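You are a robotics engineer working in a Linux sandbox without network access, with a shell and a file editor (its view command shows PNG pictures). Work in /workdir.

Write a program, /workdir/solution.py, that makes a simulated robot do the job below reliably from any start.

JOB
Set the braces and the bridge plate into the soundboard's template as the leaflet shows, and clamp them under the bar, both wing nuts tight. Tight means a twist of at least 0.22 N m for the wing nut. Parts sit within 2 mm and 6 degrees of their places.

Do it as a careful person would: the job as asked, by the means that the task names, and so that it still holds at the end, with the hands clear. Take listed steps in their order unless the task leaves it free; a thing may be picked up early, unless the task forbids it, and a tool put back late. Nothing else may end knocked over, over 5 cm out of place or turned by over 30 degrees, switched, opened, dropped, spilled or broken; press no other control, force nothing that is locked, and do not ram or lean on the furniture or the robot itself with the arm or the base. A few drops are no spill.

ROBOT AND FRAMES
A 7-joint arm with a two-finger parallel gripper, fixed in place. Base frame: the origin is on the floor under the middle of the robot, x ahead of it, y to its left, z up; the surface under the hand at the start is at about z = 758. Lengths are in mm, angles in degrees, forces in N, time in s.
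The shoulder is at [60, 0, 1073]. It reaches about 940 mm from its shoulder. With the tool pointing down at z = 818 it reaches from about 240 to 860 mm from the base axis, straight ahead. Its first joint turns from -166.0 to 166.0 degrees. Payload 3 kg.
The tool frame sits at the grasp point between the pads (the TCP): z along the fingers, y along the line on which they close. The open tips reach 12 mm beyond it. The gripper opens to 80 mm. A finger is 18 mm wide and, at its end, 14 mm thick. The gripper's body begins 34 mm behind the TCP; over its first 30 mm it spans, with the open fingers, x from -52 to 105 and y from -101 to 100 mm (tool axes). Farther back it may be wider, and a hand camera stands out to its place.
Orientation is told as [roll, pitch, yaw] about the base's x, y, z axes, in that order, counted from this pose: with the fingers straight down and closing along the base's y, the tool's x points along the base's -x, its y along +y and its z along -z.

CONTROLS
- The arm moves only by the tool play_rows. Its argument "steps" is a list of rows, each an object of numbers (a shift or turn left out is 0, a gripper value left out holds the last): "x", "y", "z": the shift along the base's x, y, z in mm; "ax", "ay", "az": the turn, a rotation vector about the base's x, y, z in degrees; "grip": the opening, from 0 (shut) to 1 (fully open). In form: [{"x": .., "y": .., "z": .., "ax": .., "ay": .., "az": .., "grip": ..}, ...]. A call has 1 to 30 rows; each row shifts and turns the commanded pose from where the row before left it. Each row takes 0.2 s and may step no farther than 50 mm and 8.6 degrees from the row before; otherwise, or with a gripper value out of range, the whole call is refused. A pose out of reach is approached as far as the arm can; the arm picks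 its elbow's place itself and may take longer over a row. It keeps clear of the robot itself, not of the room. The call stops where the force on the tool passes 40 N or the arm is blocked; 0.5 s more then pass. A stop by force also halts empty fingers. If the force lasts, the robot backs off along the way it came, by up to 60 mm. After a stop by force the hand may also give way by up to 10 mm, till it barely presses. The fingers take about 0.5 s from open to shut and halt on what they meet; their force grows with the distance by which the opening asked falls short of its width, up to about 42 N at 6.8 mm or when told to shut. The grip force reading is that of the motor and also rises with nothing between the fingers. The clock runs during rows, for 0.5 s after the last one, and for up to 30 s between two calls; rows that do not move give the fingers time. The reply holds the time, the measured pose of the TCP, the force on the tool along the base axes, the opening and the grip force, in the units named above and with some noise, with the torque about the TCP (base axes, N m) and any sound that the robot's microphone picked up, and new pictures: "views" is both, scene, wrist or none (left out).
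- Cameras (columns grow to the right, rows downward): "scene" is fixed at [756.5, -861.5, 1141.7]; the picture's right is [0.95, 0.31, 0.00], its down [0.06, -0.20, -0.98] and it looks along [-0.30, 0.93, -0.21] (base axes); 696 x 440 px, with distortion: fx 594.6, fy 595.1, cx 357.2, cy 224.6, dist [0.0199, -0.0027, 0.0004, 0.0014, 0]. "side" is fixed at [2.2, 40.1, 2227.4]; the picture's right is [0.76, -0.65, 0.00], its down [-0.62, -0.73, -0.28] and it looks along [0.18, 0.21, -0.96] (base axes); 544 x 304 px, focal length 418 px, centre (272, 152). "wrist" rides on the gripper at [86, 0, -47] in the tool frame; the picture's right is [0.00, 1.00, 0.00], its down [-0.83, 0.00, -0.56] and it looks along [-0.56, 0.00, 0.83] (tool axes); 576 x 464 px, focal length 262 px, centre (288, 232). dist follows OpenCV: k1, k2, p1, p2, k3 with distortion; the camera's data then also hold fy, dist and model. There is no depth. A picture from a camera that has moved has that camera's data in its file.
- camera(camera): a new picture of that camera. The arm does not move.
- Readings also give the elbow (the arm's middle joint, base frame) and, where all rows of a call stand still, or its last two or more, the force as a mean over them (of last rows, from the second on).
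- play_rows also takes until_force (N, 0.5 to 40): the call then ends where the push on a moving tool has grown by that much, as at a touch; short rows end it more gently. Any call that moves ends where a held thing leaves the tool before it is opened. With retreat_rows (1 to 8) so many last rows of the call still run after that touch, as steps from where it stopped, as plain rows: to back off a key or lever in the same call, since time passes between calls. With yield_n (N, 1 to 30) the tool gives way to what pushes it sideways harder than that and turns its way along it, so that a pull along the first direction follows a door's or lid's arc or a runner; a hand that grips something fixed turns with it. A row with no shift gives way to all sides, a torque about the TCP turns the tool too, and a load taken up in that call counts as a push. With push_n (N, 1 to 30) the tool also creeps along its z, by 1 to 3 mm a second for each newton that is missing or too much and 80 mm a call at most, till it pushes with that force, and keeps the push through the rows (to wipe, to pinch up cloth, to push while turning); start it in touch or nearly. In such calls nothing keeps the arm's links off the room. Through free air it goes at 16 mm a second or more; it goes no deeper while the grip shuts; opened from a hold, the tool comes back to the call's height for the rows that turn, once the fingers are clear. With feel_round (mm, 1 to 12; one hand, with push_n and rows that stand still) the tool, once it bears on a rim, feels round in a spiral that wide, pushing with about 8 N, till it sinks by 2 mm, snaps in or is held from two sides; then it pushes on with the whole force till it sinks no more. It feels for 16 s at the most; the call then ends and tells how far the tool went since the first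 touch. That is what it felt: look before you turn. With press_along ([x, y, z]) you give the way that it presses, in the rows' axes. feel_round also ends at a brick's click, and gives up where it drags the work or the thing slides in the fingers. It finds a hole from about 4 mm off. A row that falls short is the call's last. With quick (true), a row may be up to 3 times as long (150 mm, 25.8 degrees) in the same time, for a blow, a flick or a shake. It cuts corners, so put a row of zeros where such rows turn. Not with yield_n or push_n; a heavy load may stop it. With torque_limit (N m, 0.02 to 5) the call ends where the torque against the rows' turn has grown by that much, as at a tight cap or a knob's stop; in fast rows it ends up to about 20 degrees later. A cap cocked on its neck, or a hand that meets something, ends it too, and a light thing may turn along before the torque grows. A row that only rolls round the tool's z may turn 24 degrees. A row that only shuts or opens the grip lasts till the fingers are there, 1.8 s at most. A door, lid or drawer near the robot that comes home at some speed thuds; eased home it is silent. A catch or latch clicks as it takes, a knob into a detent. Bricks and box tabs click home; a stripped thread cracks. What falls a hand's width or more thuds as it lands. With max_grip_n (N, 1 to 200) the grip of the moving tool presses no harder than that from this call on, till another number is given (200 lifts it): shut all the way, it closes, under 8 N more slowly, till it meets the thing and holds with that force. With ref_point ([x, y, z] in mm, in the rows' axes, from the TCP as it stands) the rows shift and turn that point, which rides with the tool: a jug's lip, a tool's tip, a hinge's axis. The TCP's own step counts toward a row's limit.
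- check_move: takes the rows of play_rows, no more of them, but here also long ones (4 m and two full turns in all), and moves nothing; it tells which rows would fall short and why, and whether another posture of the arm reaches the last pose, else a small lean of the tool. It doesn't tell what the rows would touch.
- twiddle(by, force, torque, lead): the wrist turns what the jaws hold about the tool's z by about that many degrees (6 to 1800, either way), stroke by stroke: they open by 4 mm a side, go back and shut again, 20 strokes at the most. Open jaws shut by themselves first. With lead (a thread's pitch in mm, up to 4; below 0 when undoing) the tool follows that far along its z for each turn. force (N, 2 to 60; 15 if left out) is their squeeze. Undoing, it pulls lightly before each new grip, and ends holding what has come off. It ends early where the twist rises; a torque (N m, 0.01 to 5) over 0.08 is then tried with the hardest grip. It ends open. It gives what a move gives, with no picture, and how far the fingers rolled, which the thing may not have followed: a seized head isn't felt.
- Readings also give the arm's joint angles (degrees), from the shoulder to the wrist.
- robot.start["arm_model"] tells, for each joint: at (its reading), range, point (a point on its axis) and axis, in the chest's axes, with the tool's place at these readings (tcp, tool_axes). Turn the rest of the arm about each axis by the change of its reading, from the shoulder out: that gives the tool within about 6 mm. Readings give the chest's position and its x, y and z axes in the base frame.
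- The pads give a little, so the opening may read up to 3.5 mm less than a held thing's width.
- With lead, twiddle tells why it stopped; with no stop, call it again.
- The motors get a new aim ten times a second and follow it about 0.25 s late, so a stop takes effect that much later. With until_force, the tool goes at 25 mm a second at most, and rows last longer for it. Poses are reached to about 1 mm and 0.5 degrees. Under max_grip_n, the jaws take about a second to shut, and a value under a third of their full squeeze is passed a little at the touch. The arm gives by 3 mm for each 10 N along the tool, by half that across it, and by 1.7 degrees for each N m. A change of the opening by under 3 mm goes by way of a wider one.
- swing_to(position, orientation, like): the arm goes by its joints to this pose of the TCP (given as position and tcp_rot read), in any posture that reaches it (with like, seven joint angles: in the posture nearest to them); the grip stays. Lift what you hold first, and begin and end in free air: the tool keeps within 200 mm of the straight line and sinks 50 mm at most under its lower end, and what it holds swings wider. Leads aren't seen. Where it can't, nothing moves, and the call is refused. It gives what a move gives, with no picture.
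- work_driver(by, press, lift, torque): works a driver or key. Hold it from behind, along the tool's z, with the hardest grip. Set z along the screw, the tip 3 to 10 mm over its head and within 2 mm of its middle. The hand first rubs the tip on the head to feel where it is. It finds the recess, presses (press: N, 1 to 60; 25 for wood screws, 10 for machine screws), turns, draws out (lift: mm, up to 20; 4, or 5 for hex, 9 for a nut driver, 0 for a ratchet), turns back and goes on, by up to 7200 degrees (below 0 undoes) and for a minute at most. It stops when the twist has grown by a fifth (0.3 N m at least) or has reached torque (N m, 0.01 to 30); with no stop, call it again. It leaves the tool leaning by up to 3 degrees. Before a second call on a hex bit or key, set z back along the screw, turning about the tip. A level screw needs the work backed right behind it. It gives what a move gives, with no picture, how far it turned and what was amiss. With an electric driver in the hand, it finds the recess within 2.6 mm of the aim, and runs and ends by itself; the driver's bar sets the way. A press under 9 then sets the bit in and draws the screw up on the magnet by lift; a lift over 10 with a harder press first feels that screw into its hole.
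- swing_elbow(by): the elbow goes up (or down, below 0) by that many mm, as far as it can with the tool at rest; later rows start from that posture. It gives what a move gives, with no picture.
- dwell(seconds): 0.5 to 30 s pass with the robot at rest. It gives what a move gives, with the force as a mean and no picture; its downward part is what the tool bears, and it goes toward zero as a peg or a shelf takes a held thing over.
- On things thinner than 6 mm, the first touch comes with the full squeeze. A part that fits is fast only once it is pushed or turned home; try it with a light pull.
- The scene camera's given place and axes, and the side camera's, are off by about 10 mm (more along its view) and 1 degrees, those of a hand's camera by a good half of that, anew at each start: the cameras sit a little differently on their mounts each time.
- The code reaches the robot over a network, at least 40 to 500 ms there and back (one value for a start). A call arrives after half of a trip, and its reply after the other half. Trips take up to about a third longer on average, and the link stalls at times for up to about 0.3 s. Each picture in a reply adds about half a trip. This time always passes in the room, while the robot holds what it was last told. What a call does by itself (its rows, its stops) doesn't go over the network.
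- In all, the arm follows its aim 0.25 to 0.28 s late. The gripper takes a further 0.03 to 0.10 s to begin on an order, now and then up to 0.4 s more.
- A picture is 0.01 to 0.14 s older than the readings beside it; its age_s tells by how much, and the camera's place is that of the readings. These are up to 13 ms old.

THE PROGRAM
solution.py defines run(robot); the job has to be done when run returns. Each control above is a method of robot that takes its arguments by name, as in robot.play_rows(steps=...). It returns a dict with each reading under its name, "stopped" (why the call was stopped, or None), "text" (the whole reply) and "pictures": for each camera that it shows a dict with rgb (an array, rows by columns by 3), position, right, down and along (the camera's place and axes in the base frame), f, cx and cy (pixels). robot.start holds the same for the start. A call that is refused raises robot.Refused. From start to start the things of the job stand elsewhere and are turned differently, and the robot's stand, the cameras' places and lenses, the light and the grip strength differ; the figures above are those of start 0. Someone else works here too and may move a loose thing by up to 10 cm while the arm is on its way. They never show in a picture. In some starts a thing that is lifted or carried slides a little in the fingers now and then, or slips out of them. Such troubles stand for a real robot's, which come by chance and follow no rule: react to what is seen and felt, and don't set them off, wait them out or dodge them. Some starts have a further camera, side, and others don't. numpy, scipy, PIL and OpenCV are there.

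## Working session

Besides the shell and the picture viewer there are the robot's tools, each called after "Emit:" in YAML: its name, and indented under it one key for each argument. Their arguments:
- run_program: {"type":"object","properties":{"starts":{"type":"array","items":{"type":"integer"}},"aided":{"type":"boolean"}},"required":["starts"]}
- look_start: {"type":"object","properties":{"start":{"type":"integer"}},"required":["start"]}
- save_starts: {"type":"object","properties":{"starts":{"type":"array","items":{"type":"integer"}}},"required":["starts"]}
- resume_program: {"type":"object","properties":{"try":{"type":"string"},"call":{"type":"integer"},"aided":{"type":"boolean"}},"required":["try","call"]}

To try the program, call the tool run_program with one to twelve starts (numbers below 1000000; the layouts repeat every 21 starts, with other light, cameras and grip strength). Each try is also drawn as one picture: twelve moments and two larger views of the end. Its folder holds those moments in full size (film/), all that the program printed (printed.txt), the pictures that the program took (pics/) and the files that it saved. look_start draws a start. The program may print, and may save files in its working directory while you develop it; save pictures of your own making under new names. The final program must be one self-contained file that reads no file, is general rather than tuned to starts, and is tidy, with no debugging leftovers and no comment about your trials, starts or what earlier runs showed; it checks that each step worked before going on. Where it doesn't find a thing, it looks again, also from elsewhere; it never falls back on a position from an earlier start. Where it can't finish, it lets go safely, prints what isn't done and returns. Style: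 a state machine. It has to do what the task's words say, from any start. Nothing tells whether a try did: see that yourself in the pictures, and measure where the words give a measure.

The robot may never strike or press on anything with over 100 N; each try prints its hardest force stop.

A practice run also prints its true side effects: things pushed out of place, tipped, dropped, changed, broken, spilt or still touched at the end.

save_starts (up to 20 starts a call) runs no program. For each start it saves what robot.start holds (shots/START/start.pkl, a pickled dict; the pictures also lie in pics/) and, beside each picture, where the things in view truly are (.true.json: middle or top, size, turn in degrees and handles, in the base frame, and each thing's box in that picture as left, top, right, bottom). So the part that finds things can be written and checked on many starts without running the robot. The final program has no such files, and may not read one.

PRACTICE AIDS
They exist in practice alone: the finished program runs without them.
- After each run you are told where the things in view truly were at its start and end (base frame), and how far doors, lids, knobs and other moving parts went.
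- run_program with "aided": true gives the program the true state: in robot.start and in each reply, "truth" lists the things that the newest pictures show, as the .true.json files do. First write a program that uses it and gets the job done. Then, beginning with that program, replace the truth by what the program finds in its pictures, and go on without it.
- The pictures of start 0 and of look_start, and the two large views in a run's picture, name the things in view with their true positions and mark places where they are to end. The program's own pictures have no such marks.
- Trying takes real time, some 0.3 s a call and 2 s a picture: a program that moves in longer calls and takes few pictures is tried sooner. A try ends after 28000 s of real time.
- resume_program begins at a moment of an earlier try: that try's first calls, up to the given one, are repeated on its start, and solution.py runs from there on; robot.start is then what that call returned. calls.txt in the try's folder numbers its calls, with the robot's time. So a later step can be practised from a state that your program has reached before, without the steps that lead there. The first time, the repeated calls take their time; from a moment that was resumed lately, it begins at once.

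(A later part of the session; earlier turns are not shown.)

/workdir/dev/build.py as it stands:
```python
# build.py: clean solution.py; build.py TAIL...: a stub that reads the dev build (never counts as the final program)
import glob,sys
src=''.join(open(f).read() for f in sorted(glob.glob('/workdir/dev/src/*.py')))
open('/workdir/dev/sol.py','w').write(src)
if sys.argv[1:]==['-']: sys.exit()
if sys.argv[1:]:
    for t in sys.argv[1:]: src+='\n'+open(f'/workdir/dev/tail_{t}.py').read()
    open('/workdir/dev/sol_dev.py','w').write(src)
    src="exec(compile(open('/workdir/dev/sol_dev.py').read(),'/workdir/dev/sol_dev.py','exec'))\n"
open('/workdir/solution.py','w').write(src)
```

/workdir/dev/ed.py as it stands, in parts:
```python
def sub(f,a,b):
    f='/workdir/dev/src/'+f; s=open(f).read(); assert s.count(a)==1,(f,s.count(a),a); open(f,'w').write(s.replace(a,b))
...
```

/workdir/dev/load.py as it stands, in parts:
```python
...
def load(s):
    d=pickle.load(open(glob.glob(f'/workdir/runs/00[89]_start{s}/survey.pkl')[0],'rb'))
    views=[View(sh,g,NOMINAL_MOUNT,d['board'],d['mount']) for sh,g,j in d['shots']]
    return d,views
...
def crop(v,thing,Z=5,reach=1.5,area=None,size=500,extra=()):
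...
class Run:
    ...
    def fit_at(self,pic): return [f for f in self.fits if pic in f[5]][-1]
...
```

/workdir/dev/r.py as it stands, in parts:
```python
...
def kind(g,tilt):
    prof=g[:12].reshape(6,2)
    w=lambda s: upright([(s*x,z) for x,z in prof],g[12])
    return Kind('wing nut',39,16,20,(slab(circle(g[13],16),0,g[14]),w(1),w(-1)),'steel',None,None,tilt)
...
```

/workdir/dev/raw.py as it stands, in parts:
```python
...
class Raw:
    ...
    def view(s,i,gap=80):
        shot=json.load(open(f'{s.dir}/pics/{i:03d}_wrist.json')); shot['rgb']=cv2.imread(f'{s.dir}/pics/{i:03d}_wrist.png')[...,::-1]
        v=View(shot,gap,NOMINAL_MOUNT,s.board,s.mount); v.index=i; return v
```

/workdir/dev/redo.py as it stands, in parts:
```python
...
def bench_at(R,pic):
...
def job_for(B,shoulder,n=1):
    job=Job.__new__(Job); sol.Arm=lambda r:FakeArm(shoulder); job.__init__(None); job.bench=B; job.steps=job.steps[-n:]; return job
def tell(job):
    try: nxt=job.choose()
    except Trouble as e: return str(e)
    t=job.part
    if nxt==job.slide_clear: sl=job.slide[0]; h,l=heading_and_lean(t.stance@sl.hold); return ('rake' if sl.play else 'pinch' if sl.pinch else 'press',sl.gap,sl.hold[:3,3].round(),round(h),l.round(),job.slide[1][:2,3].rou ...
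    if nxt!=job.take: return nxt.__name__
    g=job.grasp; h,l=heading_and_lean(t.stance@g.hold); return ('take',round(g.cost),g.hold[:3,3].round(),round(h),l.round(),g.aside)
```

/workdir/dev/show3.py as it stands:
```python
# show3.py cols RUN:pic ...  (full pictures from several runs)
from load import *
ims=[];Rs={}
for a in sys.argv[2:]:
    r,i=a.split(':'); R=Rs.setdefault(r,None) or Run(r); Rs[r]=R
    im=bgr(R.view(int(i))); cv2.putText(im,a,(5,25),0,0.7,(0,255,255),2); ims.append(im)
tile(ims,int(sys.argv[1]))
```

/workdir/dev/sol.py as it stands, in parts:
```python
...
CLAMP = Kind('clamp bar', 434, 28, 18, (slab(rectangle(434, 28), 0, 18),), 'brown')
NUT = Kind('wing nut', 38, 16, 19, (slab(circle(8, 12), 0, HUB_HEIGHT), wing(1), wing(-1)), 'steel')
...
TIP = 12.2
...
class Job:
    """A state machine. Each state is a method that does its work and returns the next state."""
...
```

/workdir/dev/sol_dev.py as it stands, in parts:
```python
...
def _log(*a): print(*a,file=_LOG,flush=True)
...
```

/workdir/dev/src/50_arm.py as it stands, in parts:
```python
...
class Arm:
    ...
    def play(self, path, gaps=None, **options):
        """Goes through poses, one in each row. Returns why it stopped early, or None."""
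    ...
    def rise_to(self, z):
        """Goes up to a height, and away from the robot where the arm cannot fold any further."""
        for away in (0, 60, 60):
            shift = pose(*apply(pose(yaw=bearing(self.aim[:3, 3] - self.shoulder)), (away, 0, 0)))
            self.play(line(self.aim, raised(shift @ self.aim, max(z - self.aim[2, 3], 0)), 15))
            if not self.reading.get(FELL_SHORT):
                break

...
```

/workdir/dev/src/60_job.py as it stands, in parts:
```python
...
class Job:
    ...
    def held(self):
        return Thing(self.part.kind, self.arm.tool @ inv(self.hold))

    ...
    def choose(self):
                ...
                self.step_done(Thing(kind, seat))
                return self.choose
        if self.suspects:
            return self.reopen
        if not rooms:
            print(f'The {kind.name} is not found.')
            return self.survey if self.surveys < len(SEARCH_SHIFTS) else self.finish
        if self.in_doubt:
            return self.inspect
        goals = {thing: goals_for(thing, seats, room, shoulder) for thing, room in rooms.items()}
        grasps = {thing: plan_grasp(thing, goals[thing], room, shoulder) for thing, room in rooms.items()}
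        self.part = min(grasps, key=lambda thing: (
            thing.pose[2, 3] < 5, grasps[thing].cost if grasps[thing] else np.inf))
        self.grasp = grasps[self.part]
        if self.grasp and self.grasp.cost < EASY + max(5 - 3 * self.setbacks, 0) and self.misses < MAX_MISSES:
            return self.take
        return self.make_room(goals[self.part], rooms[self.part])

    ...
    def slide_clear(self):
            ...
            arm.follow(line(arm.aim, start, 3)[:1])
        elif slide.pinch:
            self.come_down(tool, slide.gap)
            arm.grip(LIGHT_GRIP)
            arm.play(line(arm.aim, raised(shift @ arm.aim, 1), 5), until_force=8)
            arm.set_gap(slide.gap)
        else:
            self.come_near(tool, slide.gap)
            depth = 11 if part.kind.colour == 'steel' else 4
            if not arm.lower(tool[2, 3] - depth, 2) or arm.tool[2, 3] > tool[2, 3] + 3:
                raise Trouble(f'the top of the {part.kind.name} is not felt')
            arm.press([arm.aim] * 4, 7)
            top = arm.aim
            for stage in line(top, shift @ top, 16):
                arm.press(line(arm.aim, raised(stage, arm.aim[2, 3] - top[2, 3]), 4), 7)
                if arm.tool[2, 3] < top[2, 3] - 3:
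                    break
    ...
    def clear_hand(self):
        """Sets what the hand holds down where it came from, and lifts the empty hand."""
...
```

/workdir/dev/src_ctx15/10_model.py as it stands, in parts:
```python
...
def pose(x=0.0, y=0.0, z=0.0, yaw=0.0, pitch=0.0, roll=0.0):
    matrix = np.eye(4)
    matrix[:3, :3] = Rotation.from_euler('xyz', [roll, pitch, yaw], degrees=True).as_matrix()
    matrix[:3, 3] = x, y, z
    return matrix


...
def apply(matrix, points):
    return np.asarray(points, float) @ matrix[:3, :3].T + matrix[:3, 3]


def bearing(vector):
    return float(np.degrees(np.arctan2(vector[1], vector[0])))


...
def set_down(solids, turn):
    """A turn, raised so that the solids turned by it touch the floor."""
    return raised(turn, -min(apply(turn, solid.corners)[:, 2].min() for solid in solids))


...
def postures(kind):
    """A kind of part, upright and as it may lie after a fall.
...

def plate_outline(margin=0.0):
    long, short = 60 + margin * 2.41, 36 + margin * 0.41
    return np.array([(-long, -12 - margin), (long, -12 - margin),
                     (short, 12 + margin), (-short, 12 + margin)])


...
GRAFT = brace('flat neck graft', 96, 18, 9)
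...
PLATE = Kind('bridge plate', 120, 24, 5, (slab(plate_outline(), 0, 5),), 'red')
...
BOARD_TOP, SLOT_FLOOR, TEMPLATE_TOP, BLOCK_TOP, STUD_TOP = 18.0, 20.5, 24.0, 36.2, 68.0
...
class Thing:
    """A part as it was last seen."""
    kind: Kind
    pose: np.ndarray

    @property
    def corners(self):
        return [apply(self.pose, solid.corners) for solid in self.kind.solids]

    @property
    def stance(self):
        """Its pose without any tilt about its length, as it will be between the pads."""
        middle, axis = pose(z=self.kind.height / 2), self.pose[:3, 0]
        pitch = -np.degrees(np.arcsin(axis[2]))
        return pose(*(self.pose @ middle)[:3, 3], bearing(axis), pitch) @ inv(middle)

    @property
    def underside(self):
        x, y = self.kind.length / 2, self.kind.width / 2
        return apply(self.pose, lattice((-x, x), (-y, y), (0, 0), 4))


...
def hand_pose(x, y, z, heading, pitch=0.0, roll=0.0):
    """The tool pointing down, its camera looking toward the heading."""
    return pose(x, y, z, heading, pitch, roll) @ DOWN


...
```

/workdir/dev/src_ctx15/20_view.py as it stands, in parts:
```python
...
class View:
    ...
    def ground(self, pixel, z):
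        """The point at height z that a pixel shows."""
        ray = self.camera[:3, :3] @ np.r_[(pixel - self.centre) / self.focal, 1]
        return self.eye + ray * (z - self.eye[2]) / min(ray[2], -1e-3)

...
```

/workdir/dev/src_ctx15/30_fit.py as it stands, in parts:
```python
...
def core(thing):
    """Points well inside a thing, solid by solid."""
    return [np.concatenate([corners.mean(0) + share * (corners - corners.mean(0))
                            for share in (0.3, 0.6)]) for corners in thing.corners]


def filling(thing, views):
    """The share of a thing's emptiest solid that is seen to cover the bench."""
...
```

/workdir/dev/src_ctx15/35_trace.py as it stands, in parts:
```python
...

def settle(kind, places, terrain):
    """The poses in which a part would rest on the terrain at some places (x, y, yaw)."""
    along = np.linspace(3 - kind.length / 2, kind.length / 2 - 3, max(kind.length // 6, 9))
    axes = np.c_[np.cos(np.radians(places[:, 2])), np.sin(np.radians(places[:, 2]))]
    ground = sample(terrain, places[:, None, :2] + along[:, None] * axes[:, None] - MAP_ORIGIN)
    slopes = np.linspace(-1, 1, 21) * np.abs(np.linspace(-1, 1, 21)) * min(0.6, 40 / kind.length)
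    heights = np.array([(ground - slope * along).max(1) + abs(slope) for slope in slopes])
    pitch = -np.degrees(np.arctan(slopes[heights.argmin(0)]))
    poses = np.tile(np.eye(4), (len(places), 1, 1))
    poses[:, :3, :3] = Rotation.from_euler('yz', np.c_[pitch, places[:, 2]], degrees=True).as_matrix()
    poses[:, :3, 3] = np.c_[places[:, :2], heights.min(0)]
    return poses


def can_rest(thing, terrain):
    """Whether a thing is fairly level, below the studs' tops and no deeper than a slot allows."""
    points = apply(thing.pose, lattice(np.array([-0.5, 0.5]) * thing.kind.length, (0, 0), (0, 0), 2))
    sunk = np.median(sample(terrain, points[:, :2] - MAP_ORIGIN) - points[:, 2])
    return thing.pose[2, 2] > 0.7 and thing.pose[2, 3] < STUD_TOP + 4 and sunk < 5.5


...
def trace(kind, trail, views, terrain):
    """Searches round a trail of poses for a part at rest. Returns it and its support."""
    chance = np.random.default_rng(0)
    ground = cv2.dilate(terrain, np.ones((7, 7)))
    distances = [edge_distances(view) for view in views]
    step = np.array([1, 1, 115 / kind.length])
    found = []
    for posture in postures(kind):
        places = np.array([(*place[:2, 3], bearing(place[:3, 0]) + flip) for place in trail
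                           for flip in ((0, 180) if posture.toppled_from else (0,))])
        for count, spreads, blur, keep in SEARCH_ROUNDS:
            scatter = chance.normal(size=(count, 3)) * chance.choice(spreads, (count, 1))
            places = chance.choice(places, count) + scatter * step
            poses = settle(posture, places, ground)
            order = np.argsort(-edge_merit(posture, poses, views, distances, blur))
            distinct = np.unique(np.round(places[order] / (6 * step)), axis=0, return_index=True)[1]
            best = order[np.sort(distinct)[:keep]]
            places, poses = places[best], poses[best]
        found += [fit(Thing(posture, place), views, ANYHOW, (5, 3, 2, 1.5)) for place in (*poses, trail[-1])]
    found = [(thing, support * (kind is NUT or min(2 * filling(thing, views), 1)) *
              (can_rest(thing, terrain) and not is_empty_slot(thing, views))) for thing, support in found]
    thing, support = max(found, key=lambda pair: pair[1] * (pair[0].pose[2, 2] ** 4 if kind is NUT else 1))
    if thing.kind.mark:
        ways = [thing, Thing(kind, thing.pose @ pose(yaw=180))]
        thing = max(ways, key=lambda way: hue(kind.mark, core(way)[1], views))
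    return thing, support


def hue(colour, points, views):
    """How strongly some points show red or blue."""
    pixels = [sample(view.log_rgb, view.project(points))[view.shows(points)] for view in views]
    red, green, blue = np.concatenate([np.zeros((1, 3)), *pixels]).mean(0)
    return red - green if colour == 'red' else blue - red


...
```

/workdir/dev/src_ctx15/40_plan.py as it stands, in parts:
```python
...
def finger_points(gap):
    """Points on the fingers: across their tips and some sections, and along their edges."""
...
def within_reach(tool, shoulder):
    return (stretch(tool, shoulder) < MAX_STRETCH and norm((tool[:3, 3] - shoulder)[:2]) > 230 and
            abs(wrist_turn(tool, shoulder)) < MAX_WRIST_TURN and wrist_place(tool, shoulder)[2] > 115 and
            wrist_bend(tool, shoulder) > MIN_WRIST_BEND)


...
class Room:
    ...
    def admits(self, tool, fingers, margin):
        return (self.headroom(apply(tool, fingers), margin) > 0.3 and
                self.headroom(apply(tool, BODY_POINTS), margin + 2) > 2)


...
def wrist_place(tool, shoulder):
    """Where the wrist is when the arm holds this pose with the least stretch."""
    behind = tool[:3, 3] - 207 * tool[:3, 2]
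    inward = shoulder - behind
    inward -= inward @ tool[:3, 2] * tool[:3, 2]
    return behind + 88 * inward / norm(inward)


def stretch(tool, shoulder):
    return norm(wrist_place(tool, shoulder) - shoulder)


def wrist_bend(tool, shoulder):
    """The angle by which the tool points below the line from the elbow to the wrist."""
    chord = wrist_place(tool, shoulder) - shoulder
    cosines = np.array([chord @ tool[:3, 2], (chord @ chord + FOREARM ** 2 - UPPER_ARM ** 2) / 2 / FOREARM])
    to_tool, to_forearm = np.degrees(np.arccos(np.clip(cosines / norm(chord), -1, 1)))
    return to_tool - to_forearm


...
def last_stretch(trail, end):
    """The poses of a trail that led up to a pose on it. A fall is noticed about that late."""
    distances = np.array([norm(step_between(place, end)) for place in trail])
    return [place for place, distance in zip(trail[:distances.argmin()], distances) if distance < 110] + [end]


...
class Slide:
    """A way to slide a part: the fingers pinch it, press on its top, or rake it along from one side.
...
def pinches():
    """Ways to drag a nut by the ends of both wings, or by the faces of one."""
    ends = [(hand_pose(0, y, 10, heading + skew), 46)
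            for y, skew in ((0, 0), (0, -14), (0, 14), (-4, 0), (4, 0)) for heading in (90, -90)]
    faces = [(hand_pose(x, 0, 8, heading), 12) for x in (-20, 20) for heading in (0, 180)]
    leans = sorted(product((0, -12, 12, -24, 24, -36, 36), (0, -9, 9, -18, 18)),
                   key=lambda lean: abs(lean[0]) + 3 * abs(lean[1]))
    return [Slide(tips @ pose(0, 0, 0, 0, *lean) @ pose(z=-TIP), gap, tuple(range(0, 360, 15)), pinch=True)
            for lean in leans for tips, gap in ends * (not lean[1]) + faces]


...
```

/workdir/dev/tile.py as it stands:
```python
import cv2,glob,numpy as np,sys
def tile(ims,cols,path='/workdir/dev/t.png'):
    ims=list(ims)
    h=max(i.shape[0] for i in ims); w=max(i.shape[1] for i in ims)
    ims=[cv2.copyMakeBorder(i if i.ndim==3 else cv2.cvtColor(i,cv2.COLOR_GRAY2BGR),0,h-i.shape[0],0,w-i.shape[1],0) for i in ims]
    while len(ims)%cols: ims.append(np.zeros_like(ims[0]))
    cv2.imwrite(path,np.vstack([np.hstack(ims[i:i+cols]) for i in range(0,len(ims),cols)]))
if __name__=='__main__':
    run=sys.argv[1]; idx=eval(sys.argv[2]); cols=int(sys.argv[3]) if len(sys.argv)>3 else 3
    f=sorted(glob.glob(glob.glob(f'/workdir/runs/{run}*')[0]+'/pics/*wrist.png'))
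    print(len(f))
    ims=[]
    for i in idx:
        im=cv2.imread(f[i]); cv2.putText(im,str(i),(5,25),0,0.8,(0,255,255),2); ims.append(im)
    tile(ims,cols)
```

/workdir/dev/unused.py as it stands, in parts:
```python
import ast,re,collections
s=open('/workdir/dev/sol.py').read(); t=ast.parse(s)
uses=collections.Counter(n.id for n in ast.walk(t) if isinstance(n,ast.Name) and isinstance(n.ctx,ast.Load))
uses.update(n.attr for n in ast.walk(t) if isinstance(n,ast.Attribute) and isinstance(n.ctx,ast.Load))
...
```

```bash
cd /workdir; grep -n "loose" runs/068_start364/log.txt | cut -c1-200 | head; cat dev/load.py | head -70
```

```text
4:   loose [('wing n', 251, -6, 0, 113), ('wing n', 334, 125, 0, 11), ('flat n', 397, -58, 0, 87), ('finger', 416, -205, 0, 90), ('finger', 495, -97, 0, -10), ('red-ma', -272, -19, 0, -76), ('finger',
281:   loose [('wing n', 248, -9, 0, 151), ('wing n', 334, 125, 0, 10)] cpu 4
456:   loose [('wing n', 391, 170, 0, 8)] cpu 4
461:   loose [('wing n', 391, 170, 0, 8)] cpu 5
469:   loose [('wing n', 391, 170, 0, 9)] cpu 4
474:   loose [('wing n', 391, 170, 0, 7)] cpu 4
import sys,glob,pickle,json,numpy as np,cv2
sys.path.insert(0,'/workdir/dev')
from tile import tile
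import sol
from sol import *
def load(s):
    d=pickle.load(open(glob.glob(f'/workdir/runs/00[89]_start{s}/survey.pkl')[0],'rb'))
    views=[View(sh,g,NOMINAL_MOUNT,d['board'],d['mount']) for sh,g,j in d['shots']]
    return d,views
def truth(s,board):
    out={}
    for f in glob.glob(f'/workdir/shots/{s}/pics/*.true.json'):
        for t in json.load(open(f))['things']:
            out[(t['name'],tuple(t['centre']))]=t
    res=[]
    for t in out.values():
        p=inv(board)@pose(*t['centre'],t['yaw'])
        res.append((t['name'],p[:3,3],bearing(p[:3,0]),t['size']))
    return res
def bgr(v): return v.rgb[...,::-1].copy()
KN={k.name:k for k in (RED,BLUE,SHOULDER,LONG_BAR,SHORT_BAR,GRAFT,FINGER,PLATE,CLAMP,NUT)}
KN.update({k.name+'~'*i:p for k in list(KN.values()) for i,p in enumerate(postures(k))})
def crop(v,thing,Z=5,reach=1.5,area=None,size=500,extra=()):
    px=np.clip(v.project(np.concatenate(thing.corners)),0,[576,464]); c=(px.min(0)+px.max(0))/2
    Z=min(Z,size/(np.ptp(px,axis=0).max()+16))
    M=np.array([[Z,0,size/2-Z*c[0]],[0,Z,size/2-Z*c[1]]])
    im=cv2.warpAffine(bgr(v),M,(size,size),flags=cv2.INTER_CUBIC)
    pts,_,_,n,f,st=match_outline(thing,v,reach)
    P=lambda p:tuple(np.round((M@[*p,1])*16).astype(int).tolist())
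    for p,q,s_,nn in zip(v.project(apply(thing.pose,pts)),f,st,n):
        ok=s_>4 and abs((p-q)@nn)<0.9
        cv2.circle(im,P(p),24,(255,255,0) if ok else (255,0,255),-1,cv2.LINE_AA,4)
        if s_>4: cv2.line(im,P(p),P(q),(0,0,255),1,cv2.LINE_AA,4)
    return im
def tthing(s,d,name,i=0):
    n,p,y,size=[t for t in truth(s,d['board']) if t[0]==name][i]
    k=KN[n]; return Thing(k,pose(*p[:2],14 if k is PLATE else 0,y+(90 if k is PLATE else 0)))
def bench(s):
    B=Bench.__new__(Bench); B.fixed,B.clutter,B.surface,B.region,th,sh=pickle.load(open(f'/tmp/bench{s}.pkl','rb'))
    B.loose=[Thing(KN[n],p) for n,p in th]; B.seated=[]; B.rests=[Thing(REST,raised(x.pose,-14)) for x in B.loose if x.kind is PLATE]; B.clutter&=~footprint([c for t in B.rests for c in t.corners],16)
    return B,sh
class Run:
    def __init__(self,name):
        self.dir=sorted(glob.glob(f'/workdir/runs/{name}*'),key=len)[0]; self.d=pickle.load(open(self.dir+'/log.pkl','rb')); self.fits=[f for f in self.d['fits'] if f[0]!='bench']; self.benches=[f for f in self.d['fits'] if f[0]=='bench']
    def view(self,i):
        shot,gap,state=self.d['shots'][i]; shot=dict(shot); shot['rgb']=cv2.imdecode(shot['rgb'],1)
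        v=View(shot,gap,self.d.get('stated',NOMINAL_MOUNT),self.d['board'],self.d['mount']); v.index=i; return v
    def fit_at(self,pic): return [f for f in self.fits if pic in f[5]][-1]
def wire(v,things,col=(0,255,255)):
    im=bgr(v)
    for t in things:
        for so,c in zip(t.kind.solids,t.corners):
            px=v.project(c)
            for a,b,_,_ in so.edges: cv2.line(im,tuple((np.clip(px[a],-9e3,9e3)*8).astype(int).tolist()),tuple((np.clip(px[b],-9e3,9e3)*8).astype(int).tolist()),col,1,cv2.LINE_AA,3)
    return im
```

```bash
cd /workdir; python3 - <<'E'
import sys; sys.path.insert(0,'dev')
from ed import *
sub('10_model.py','''def plate_outline(margin=0.0):''','''def leanings(kind):
    """The turns about its length that a part may have. A flat one can lean on something or stand on edge."""
    rolls = (0, -45, 45, -90, 90) if kind in (PLATE, GRAFT) else (0,)
    return [set_down(kind.solids, pose(roll=roll) @ pose(z=-kind.height / 2)) for roll in rolls]


def plate_outline(margin=0.0):''')
sub('10_model.py','''    @property
    def underside(self):''','''    @property
    def on_edge(self):
        return self.kind in (PLATE, GRAFT) and abs(self.pose[2, 1]) > 0.55

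    @property
    def underside(self):''')
sub('35_trace.py',"    for posture in postures(kind):","    for posture, leaning in product(postures(kind), leanings(kind)):")
sub('35_trace.py',"poses = settle(posture, places, ground)","poses = settle(posture, places, ground) @ leaning")
sub('35_trace.py',"    return thing.pose[2, 2] > 0.7 and thing.pose[2, 3] < STUD_TOP + 4 and sunk < 5.5","    return (thing.pose[2, 2] > 0.7 or thing.on_edge) and thing.pose[2, 3] < STUD_TOP + 4 and sunk < 5.5")
sub('35_trace.py','"""Whether a thing is fairly level, below','"""Whether a thing is fairly level or on edge, below')
E
python3 dev/build.py -; cat > dev/r8.py <<'E'
from redo import *
R=Run('068_start357'); ims=[]
for pics,tr,bp in (([14,15,16],R.fit_at(14)[6],14),([46,47,48],R.fit_at(46)[6],46),([20,19,17],R.fit_at(14)[6],28),([60,61,62],R.fit_at(60)[6],60),([52,51,57],R.fit_at(46)[6],60)):
    B,_=bench_at(R,bp); B.loose=[t for t in B.loose if t.kind is not PLATE]
    vs=[R.view(i) for i in pics]; t=time.time(); th,s=trace(PLATE,tr,vs,B.ground())
    print(pics,th.pose[:3,3].round(1),Rotation.from_matrix(th.pose[:3,:3]).as_euler('xyz',degrees=True).round(1),round(s,2),round(time.time()-t,1),hue('red',core(th)[0],vs),filling(th,vs),th.corners[0][:,2].round(1),len(B.rests))
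    ims+=[crop(v,th,size=330) for v in vs]
tile(ims,6)
E
cd dev; python3 r8.py
```

```text
[14, 15, 16] [274.5  93.5  12.7] [-43.2   2.8  12.7] 0.96 4.0 0.744320460728237 1.0 [23.8 18.1  2.8  6.3 27.5 21.7  6.5  9.9] 1
[46, 47, 48] [278.9  93.9  16.1] [-91.3  -5.4  15. ] 0.21 4.1 0.5760915765956955 0.9375 [22.4 33.7  7.6  0.8 22.3 33.6  7.5  0.7] 1
[20, 19, 17] [274.3  93.6  11.8] [-44.    2.6  12.6] 0.96 4.1 0.6749078692222135 1.0 [22.8 17.4  1.8  5.1 26.4 21.   5.4  8.7] 1
[60, 61, 62] [279.2  92.   11.8] [-89.7  -0.2  12.5] 0.93 4.6 0.6517784546832655 1.0 [23.5 24.  -0.1 -0.4 23.6 24.  -0.1 -0.3] 0
[52, 51, 57] [282.9  92.5  13.4] [-87.4  14.2  18.1] 0.56 4.3 0.6379273732503261 1.0 [39.8 10.3 -7.  10.6 40.  10.5 -6.8 10.9] 0
```

View /workdir/dev/t.png

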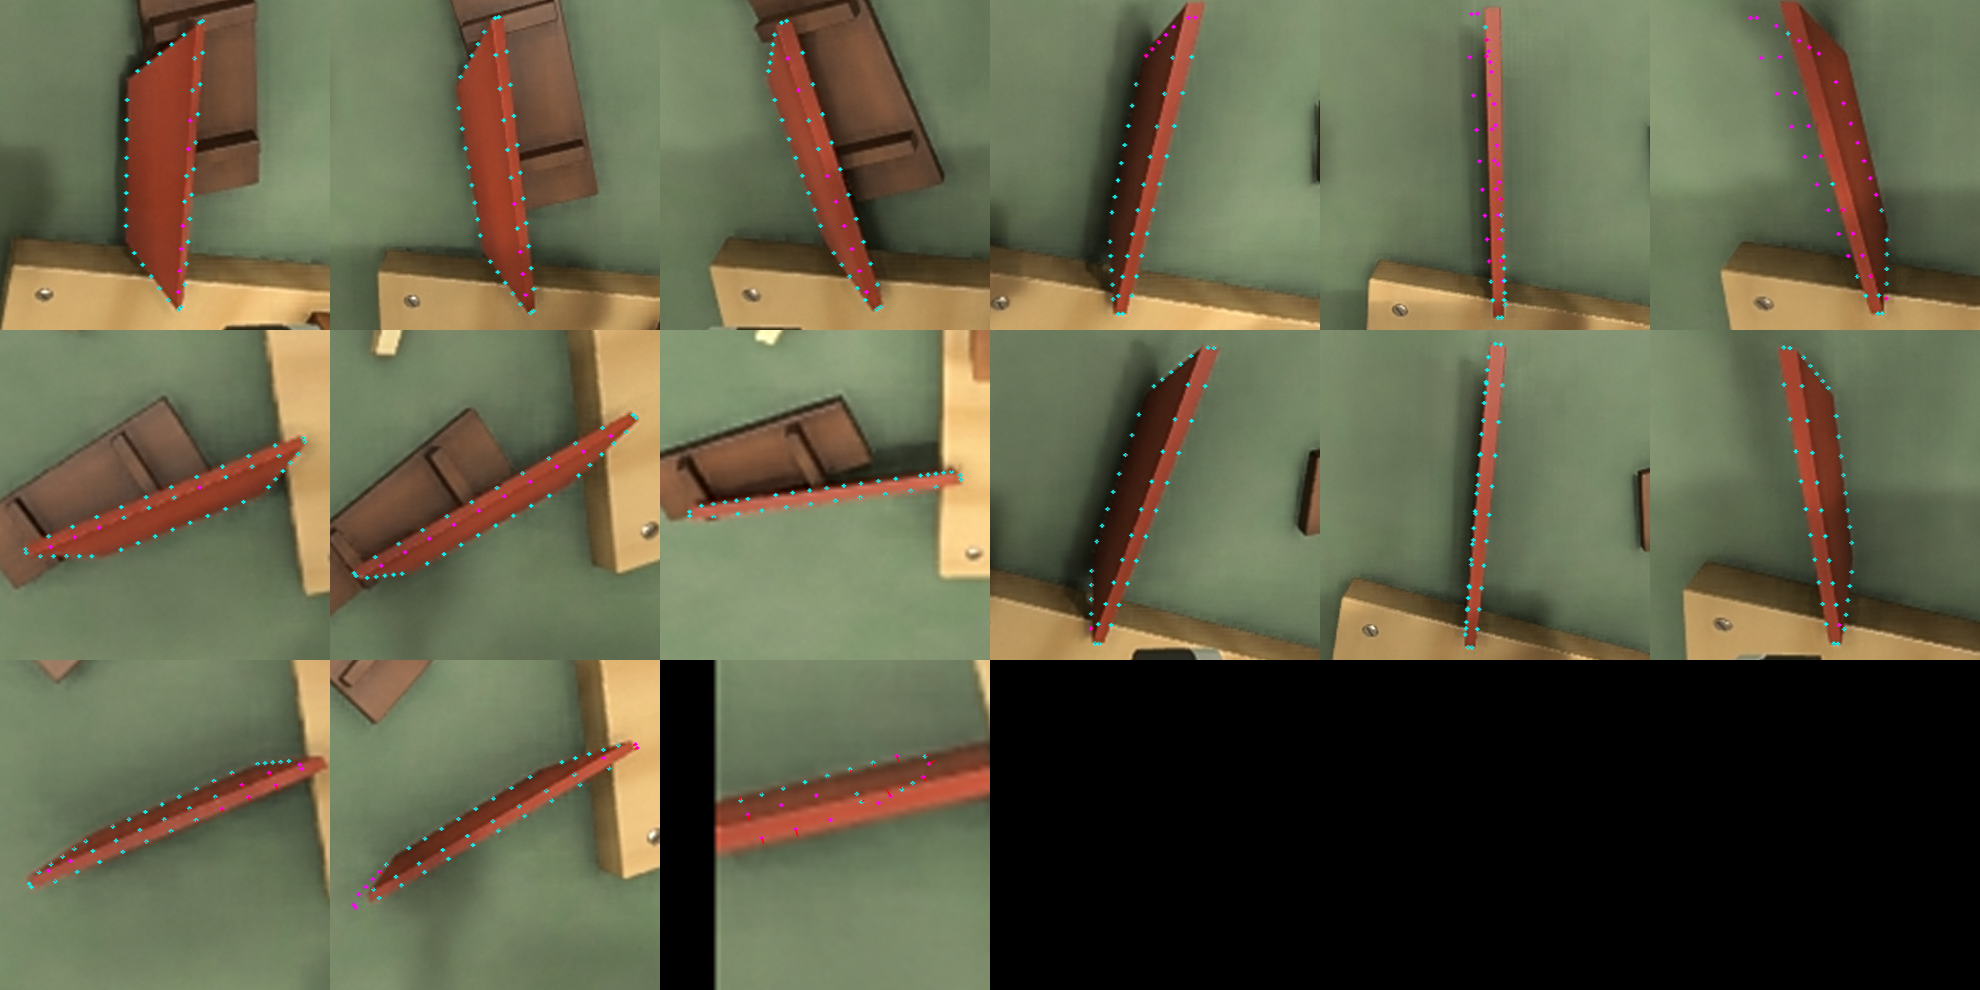

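```bash
cd /workdir; diff -r dev/src_ctx15 dev/src; head -5 solution.py; ls runs | tail -2
```

```text
diff -r dev/src_ctx15/10_model.py dev/src/10_model.py
196a197,202
> def leanings(kind):
>     """The turns about its length that a part may have. A flat one can lean on something or stand on edge."""
>     rolls = (0, -45, 45, -90, 90) if kind in (PLATE, GRAFT) else (0,)
>     return [set_down(kind.solids, pose(roll=roll) @ pose(z=-kind.height / 2)) for roll in rolls]
> 
> 
274a281,284
> 
>     @property
>     def on_edge(self):
>         return self.kind in (PLATE, GRAFT) and abs(self.pose[2, 1]) > 0.55
diff -r dev/src_ctx15/35_trace.py dev/src/35_trace.py
37c37
<     """Whether a thing is fairly level, below the studs' tops and no deeper than a slot allows."""
---
>     """Whether a thing is fairly level or on edge, below the studs' tops and no deeper than a slot allows."""
40c40
<     return thing.pose[2, 2] > 0.7 and thing.pose[2, 3] < STUD_TOP + 4 and sunk < 5.5
---
>     return (thing.pose[2, 2] > 0.7 or thing.on_edge) and thing.pose[2, 3] < STUD_TOP + 4 and sunk < 5.5
71c71
<     for posture in postures(kind):
---
>     for posture, leaning in product(postures(kind), leanings(kind)):
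77c77
<             poses = settle(posture, places, ground)
---
>             poses = settle(posture, places, ground) @ leaning
diff -r dev/src_ctx15/50_arm.py dev/src/50_arm.py
110c110
<         """Goes up to a height, and away from the robot where its own body is in the way."""
---
>         """Goes up to a height, and away from the robot where the arm cannot fold any further."""
113,114c113,114
<             stopped = self.play(line(self.aim, raised(shift @ self.aim, max(z - self.aim[2, 3], 0)), 15))
<             if "robot's body" not in (stopped or ''):
---
>             self.play(line(self.aim, raised(shift @ self.aim, max(z - self.aim[2, 3], 0)), 15))
>             if not self.reading.get(FELL_SHORT):
diff -r dev/src_ctx15/60_job.py dev/src/60_job.py
147c147
<         elif room.headroom(line_of_sight, 3) > 0:
---
>         elif self.bench.room(self.part).headroom(line_of_sight, 3) > 0:
exec(compile(open('/workdir/dev/sol_dev.py').read(),'/workdir/dev/sol_dev.py','exec'))
068_start372
068_start376
```

```bash
cd /workdir; python3 - <<'E'
import sys; sys.path.insert(0,'dev')
from ed import *
sub('35_trace.py','''def settle(kind, places, terrain):
    """The poses in which a part would rest on the terrain at some places (x, y, yaw)."""
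    along = np.linspace(3 - kind.length / 2, kind.length / 2 - 3, max(kind.length // 6, 9))
''','''def settle(kind, leaning, places, terrain):
    """The poses in which a part would rest on the terrain at some places (x, y, yaw)."""
    corners = apply(leaning, kind.solids[0].corners)
    end = corners[corners[:, 2] < 1, 0].max() if kind is PLATE else kind.length / 2
    along = np.linspace(3 - end, end - 3, max(kind.length // 6, 9))
''')
sub('35_trace.py','''heights.min(0)]
    return poses
''','''heights.min(0)]
    return poses @ leaning
''')
sub('35_trace.py',"poses = settle(posture, places, ground) @ leaning","poses = settle(posture, leaning, places, ground)")
s=open('dev/src/40_plan.py').read().rstrip('\n')
s+='''


def plan_wipe(thing, room, shoulder):
    """Like plan_slide, for a flat part on edge: the fingertips draw its upper edge aside to lay it down.

    One that leans is drawn off its support; one that stands is tipped onto its underside.
    """
    ridge = apply(thing.pose, (0, np.sign(thing.pose[2, 1]) * thing.kind.width / 2, thing.kind.height))
    way = bearing(thing.pose[:3, 2]) + (0 if thing.pose[2, 2] > 0.25 else 180)
    shift = pose(*apply(pose(yaw=way), (30, 0, 0)))
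    for pitch, turn in product((0, -15, 15, -30, 30), (0, 180, 90, 270)):
        tool = hand_pose(*ridge, way + turn, pitch) @ pose(8 * np.sign(pitch), 0, -TIP)
        ends = (tool, shift @ tool)
        if all(within_reach(end, shoulder) and room.admits(end, finger_points(0), 1) for end in ends):
            return Slide(inv(thing.stance) @ tool, 0, ()), shift, shift @ thing.stance
    return None


'''
open('dev/src/40_plan.py','w').write(s)
sub('60_job.py','''            return self.inspect
        goals =''','''            return self.inspect
        for thing, room in rooms.items():
            self.part, self.slide = thing, thing.on_edge and plan_wipe(thing, room, shoulder)
            if self.slide:
                return self.slide_clear
        goals =''')
sub('60_job.py',"depth = 11 if part.kind.colour == 'steel' else 4","depth = 11 if part.kind.colour == 'steel' or part.on_edge else 4")
E
tail -c 200 dev/src_ctx15/40_plan.py | cat -A | tail -4; python3 dev/build.py -; cd dev; python3 r8.py; cat > r9.py <<'E'
from redo import *
R=Run('068_start364'); B,_=bench_at(R,141); sh=R.d['shoulder']; nut=B.loose[0]; print(sh,nut.pose[:3,3],norm((nut.pose[:3,3]-sh)[:2]),bearing(nut.pose[:3,3]-sh),bearing(nut.pose[:3,0]))
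for z in (2,8,19):
  for lean in range(0,70,6):
    best=None
    for r in range(700,950,2):
        tool=hand_pose(sh[0]+r,sh[1],z,0,-lean)@pose(z=-TIP)
        if within_reach(tool,sh): best=r; bt=tool
    print(z,lean,best,round(wrist_bend(bt,sh)),round(stretch(bt,sh)),round(wrist_place(bt,sh)[2]),end=' | ')
  print()
E
python3 r9.py
```

```text
                return max(found, key=lambda way: way[0])[1:]$
    return None$
$
$
[14, 15, 16] [274.5  93.5  12.7] [-43.1   2.8  12.7] 0.96 3.9 0.744320460728237 1.0 [23.8 18.   2.8  6.3 27.5 21.7  6.4  9.9] 1
[46, 47, 48] [279.   92.   11.4] [-89.9  -0.2  12.5] 0.96 4.0 0.6491357598985941 1.0 [23.2 23.7 -0.4 -0.7 23.2 23.7 -0.4 -0.7] 1
[20, 19, 17] [274.3  93.6  11.7] [-44.    2.6  12.6] 0.96 4.0 0.6749078692222135 1.0 [22.8 17.3  1.8  5.1 26.4 20.9  5.4  8.7] 1
[60, 61, 62] [279.2  92.   11.8] [-89.7  -0.2  12.5] 0.93 4.5 0.6517784546832655 1.0 [23.5 24.  -0.1 -0.4 23.6 24.  -0.1 -0.3] 0
[52, 51, 57] [286.   89.8  18. ] [-76.7 -11.1  10.1] 0.39 4.0 0.5930387915634521 1.0 [17.9 41.  13.4 -0.4 19.  42.1 14.6  0.7] 0
[  10.93698348 -632.41104157  333.09314228] [390.69065283 169.98793248   0.        ] 887.7257250669649 64.67307592611412 7.684134624245782
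2 0 786 71 707 221 | 2 6 806 64 706 211 | 2 12 826 57 707 198 | 2 18 842 50 707 183 | 2 24 856 42 706 166 | 2 30 868 35 707 148 | 2 36 876 27 707 128 | 2 42 None 27 707 128 | 2 48 None 27 707 128 | 2 54 None 27 707 128 | 2 60 None 27 707 128 | 2 66 None 27 707 128 | 
8 0 788 72 708 227 | 8 6 808 65 707 217 | 8 12 826 57 706 204 | 8 18 844 50 707 189 | 8 24 858 43 707 172 | 8 30 870 35 707 154 | 8 36 878 28 707 134 | 8 42 None 28 707 134 | 8 48 None 28 707 134 | 8 54 None 28 707 134 | 8 60 None 28 707 134 | 8 66 None 28 707 134 | 
19 0 788 72 706 238 | 19 6 810 66 707 228 | 19 12 828 58 706 215 | 19 18 846 51 707 200 | 19 24 860 44 706 183 | 19 30 872 36 707 165 | 19 36 882 29 708 145 | 19 42 888 21 708 123 | 19 48 None 21 708 123 | 19 54 None 21 708 123 | 19 60 None 21 708 123 | 19 66 None 21 708 123 | 
```

```bash
cd /workdir; python3 - <<'E'
import pickle,glob
d=pickle.load(open(sorted(glob.glob('shots/*/start.pkl'))[0],'rb')); print(d['arm_model'])
E
python3 dev/show3.py 3 068_start364:126 068_start364:128 068_start364:132
```

```text
{'at': [76.34, -16.3, -0.02, 140.4, -0.01, 55.9, 76.32], 'range': [[-164.0, 164.0], [-99.0, 99.0], [-164.0, 164.0], [6.0, 174.0], [-164.0, 164.0], [-33.0, 179.0], [-209.0, 119.0]], 'point': [[60.0, 0.0, 0.0], [60.0, 0.0, 0.0], [39.1, -86.2, 303.3], [57.8, -9.2, 326.5], [143.9, 344.7, 179.4], [143.9, 344.7, 179.4], [164.7, 430.1, 72.4]], 'axis': [[0.0, 0.0, 1.0], [-0.9717, 0.2362, 0.0], [-0.0663, -0.2727, 0.9598], [-0.9716, 0.2365, 0.0001], [0.1958, 0.8045, -0.5608], [-0.9717, 0.2364, -0.0001], [0.0001, -0.0001, -1.0]], 'slides': [False, False, False, False, False, False, False], 'tcp': [164.7, 430.1, -27.6], 'tool_axes': [[-1.0, 0.0, -0.0001], [0.0, 1.0, -0.0001], [0.0001, -0.0001, -1.0]]}
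```

View /workdir/dev/t.png

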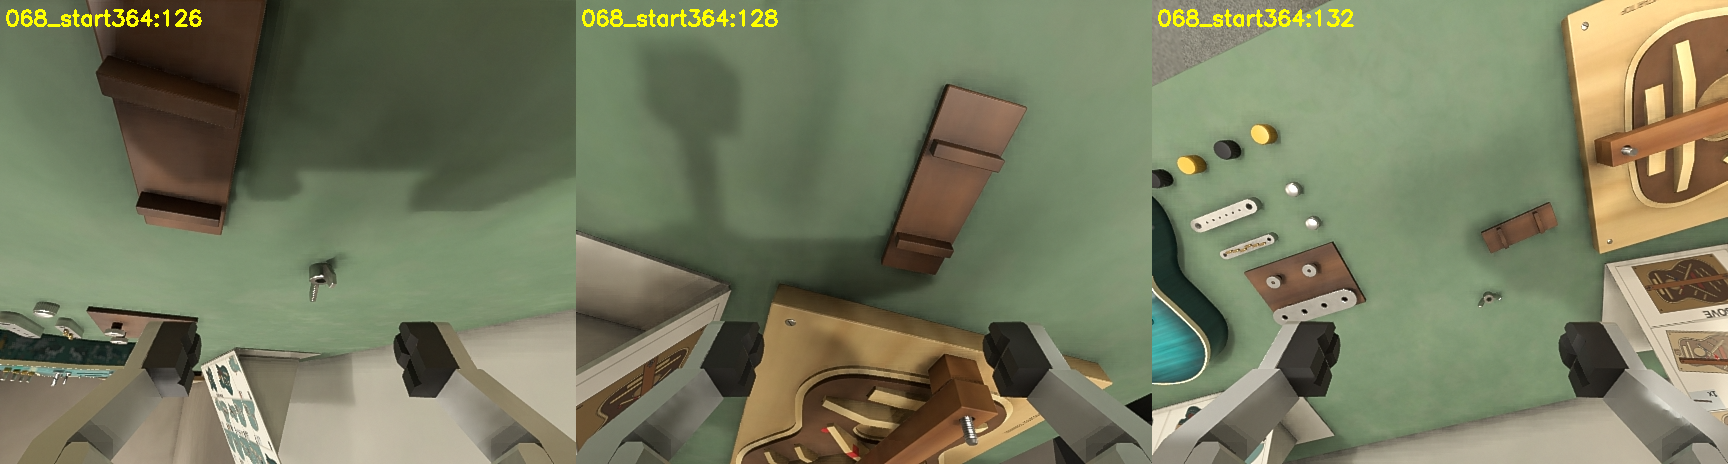

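```bash
cd /workdir; python3 - <<'E'
import sys; sys.path.insert(0,'dev')
from ed import *
sub('40_plan.py',"    faces = [(hand_pose(x, 0, 8, heading), 12) for x in (-20, 20) for heading in (0, 180)]",
"""    faces = [(hand_pose(x, 0, 8, heading + skew), 12 + abs(skew) / 3)
             for skew in (0, -30, 30) for x in (-20, 20) for heading in (0, 180)]""")
E
python3 dev/build.py -; cd dev; cat > r9.py <<'E'
from redo import *
R=Run('068_start364'); B,_=bench_at(R,141); sh=R.d['shoulder']; nut=B.loose[0]
job=job_for(B,sh,1)
for k in range(3):
    t=time.time(); r=tell(job); print(r,round(time.time()-t,1))
    if r[0] in('pinch','rake','press'): job.part.pose=job.slide[2]
    else: break
for r in (865,875,885,892):
  out=[]
  for yaw in range(0,180,20):
    B.loose=[Thing(NUT,pose(*(sh[:2]+r*np.array([np.cos(1.129),np.sin(1.129)])),0,65+yaw))]; job=job_for(B,sh,1); x=tell(job); out.append(x[0] if isinstance(x,tuple) else '-')
  print(r,out)
E
python3 r9.py
```

```text
the hand has no room at the wing nut 0.6
865 ['take', 'take', 'pinch', 'pinch', 'pinch', 'pinch', 'pinch', 'pinch', 'take']
875 ['pinch', 'pinch', 'pinch', 'pinch', 'pinch', 'pinch', 'pinch', 'pinch', 'pinch']
885 ['pinch', 'pinch', 'pinch', '-', '-', '-', '-', 'pinch', 'pinch']
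892 ['pinch', 'pinch', '-', '-', '-', '-', '-', 'pinch', 'pinch']
```

```bash
cd /workdir; cat > dev/tail_x22.py <<'E'
# every part is let go once (flat ones and nuts more often) somewhere on its way; a lost part is skipped
_init=Job.__init__
def __init__(self,robot):
    _init(self,robot); self.n={}; self.rng=np.random.default_rng(); self.dropping=False
Job.__init__=__init__
_carry=Job.carry
def carry(self):
    if self.grasp.aside: return _carry(self)
    kind=self.part.kind; i=len(self.steps); self.n[i]=self.n.get(i,0)+1; arm=self.arm
    if self.n[i]>1: _log('RESULT',kind.name,self.n[i]-1,'setbacks',self.setbacks,'rounds',self.rounds)
    if self.n[i]>{PLATE:3,GRAFT:2}.get(kind,1): return _carry(self)
    self.rounds=self.setbacks=0
    paths=[]; start=arm.aim; trail=list(self.trail)
    def follow(path,gaps=None): paths.extend(path); arm.aim=path[-1]
    arm.follow=follow; arm.raise_elbow=lambda:None
    try: _carry(self)
    finally: del arm.follow,arm.raise_elbow; arm.aim=start
    k=int(self.rng.integers(2,len(paths)))
    arm.play(paths[:k+2],[None]*k+[self.grasp.width+16]); self.trail=last_stretch(self.trail,self.held.pose)
    _log('LAID',kind.name,k,len(paths),self.held.pose[:3,3]); self.hold=None; arm.rise_to(130); self.setbacks=1
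    return self.search
Job.carry=carry
_finish=Job.finish
def finish(self):
    if len(self.steps)>1 and self.bench and self.steps[0][0] is not CLAMP:
        _log('FAILED',self.steps[0][0].name); print('FAILED',self.steps[0][0].name); self.clear_hand()
        self.steps.pop(0); self.trail=[]; self.misses=self.setbacks=self.rounds=self.surveys=0
        return self.choose
    return _finish(self)
Job.finish=finish
E
python3 dev/unused.py; python3 dev/build.py log x22
```

```text
unused ['__init__']
```

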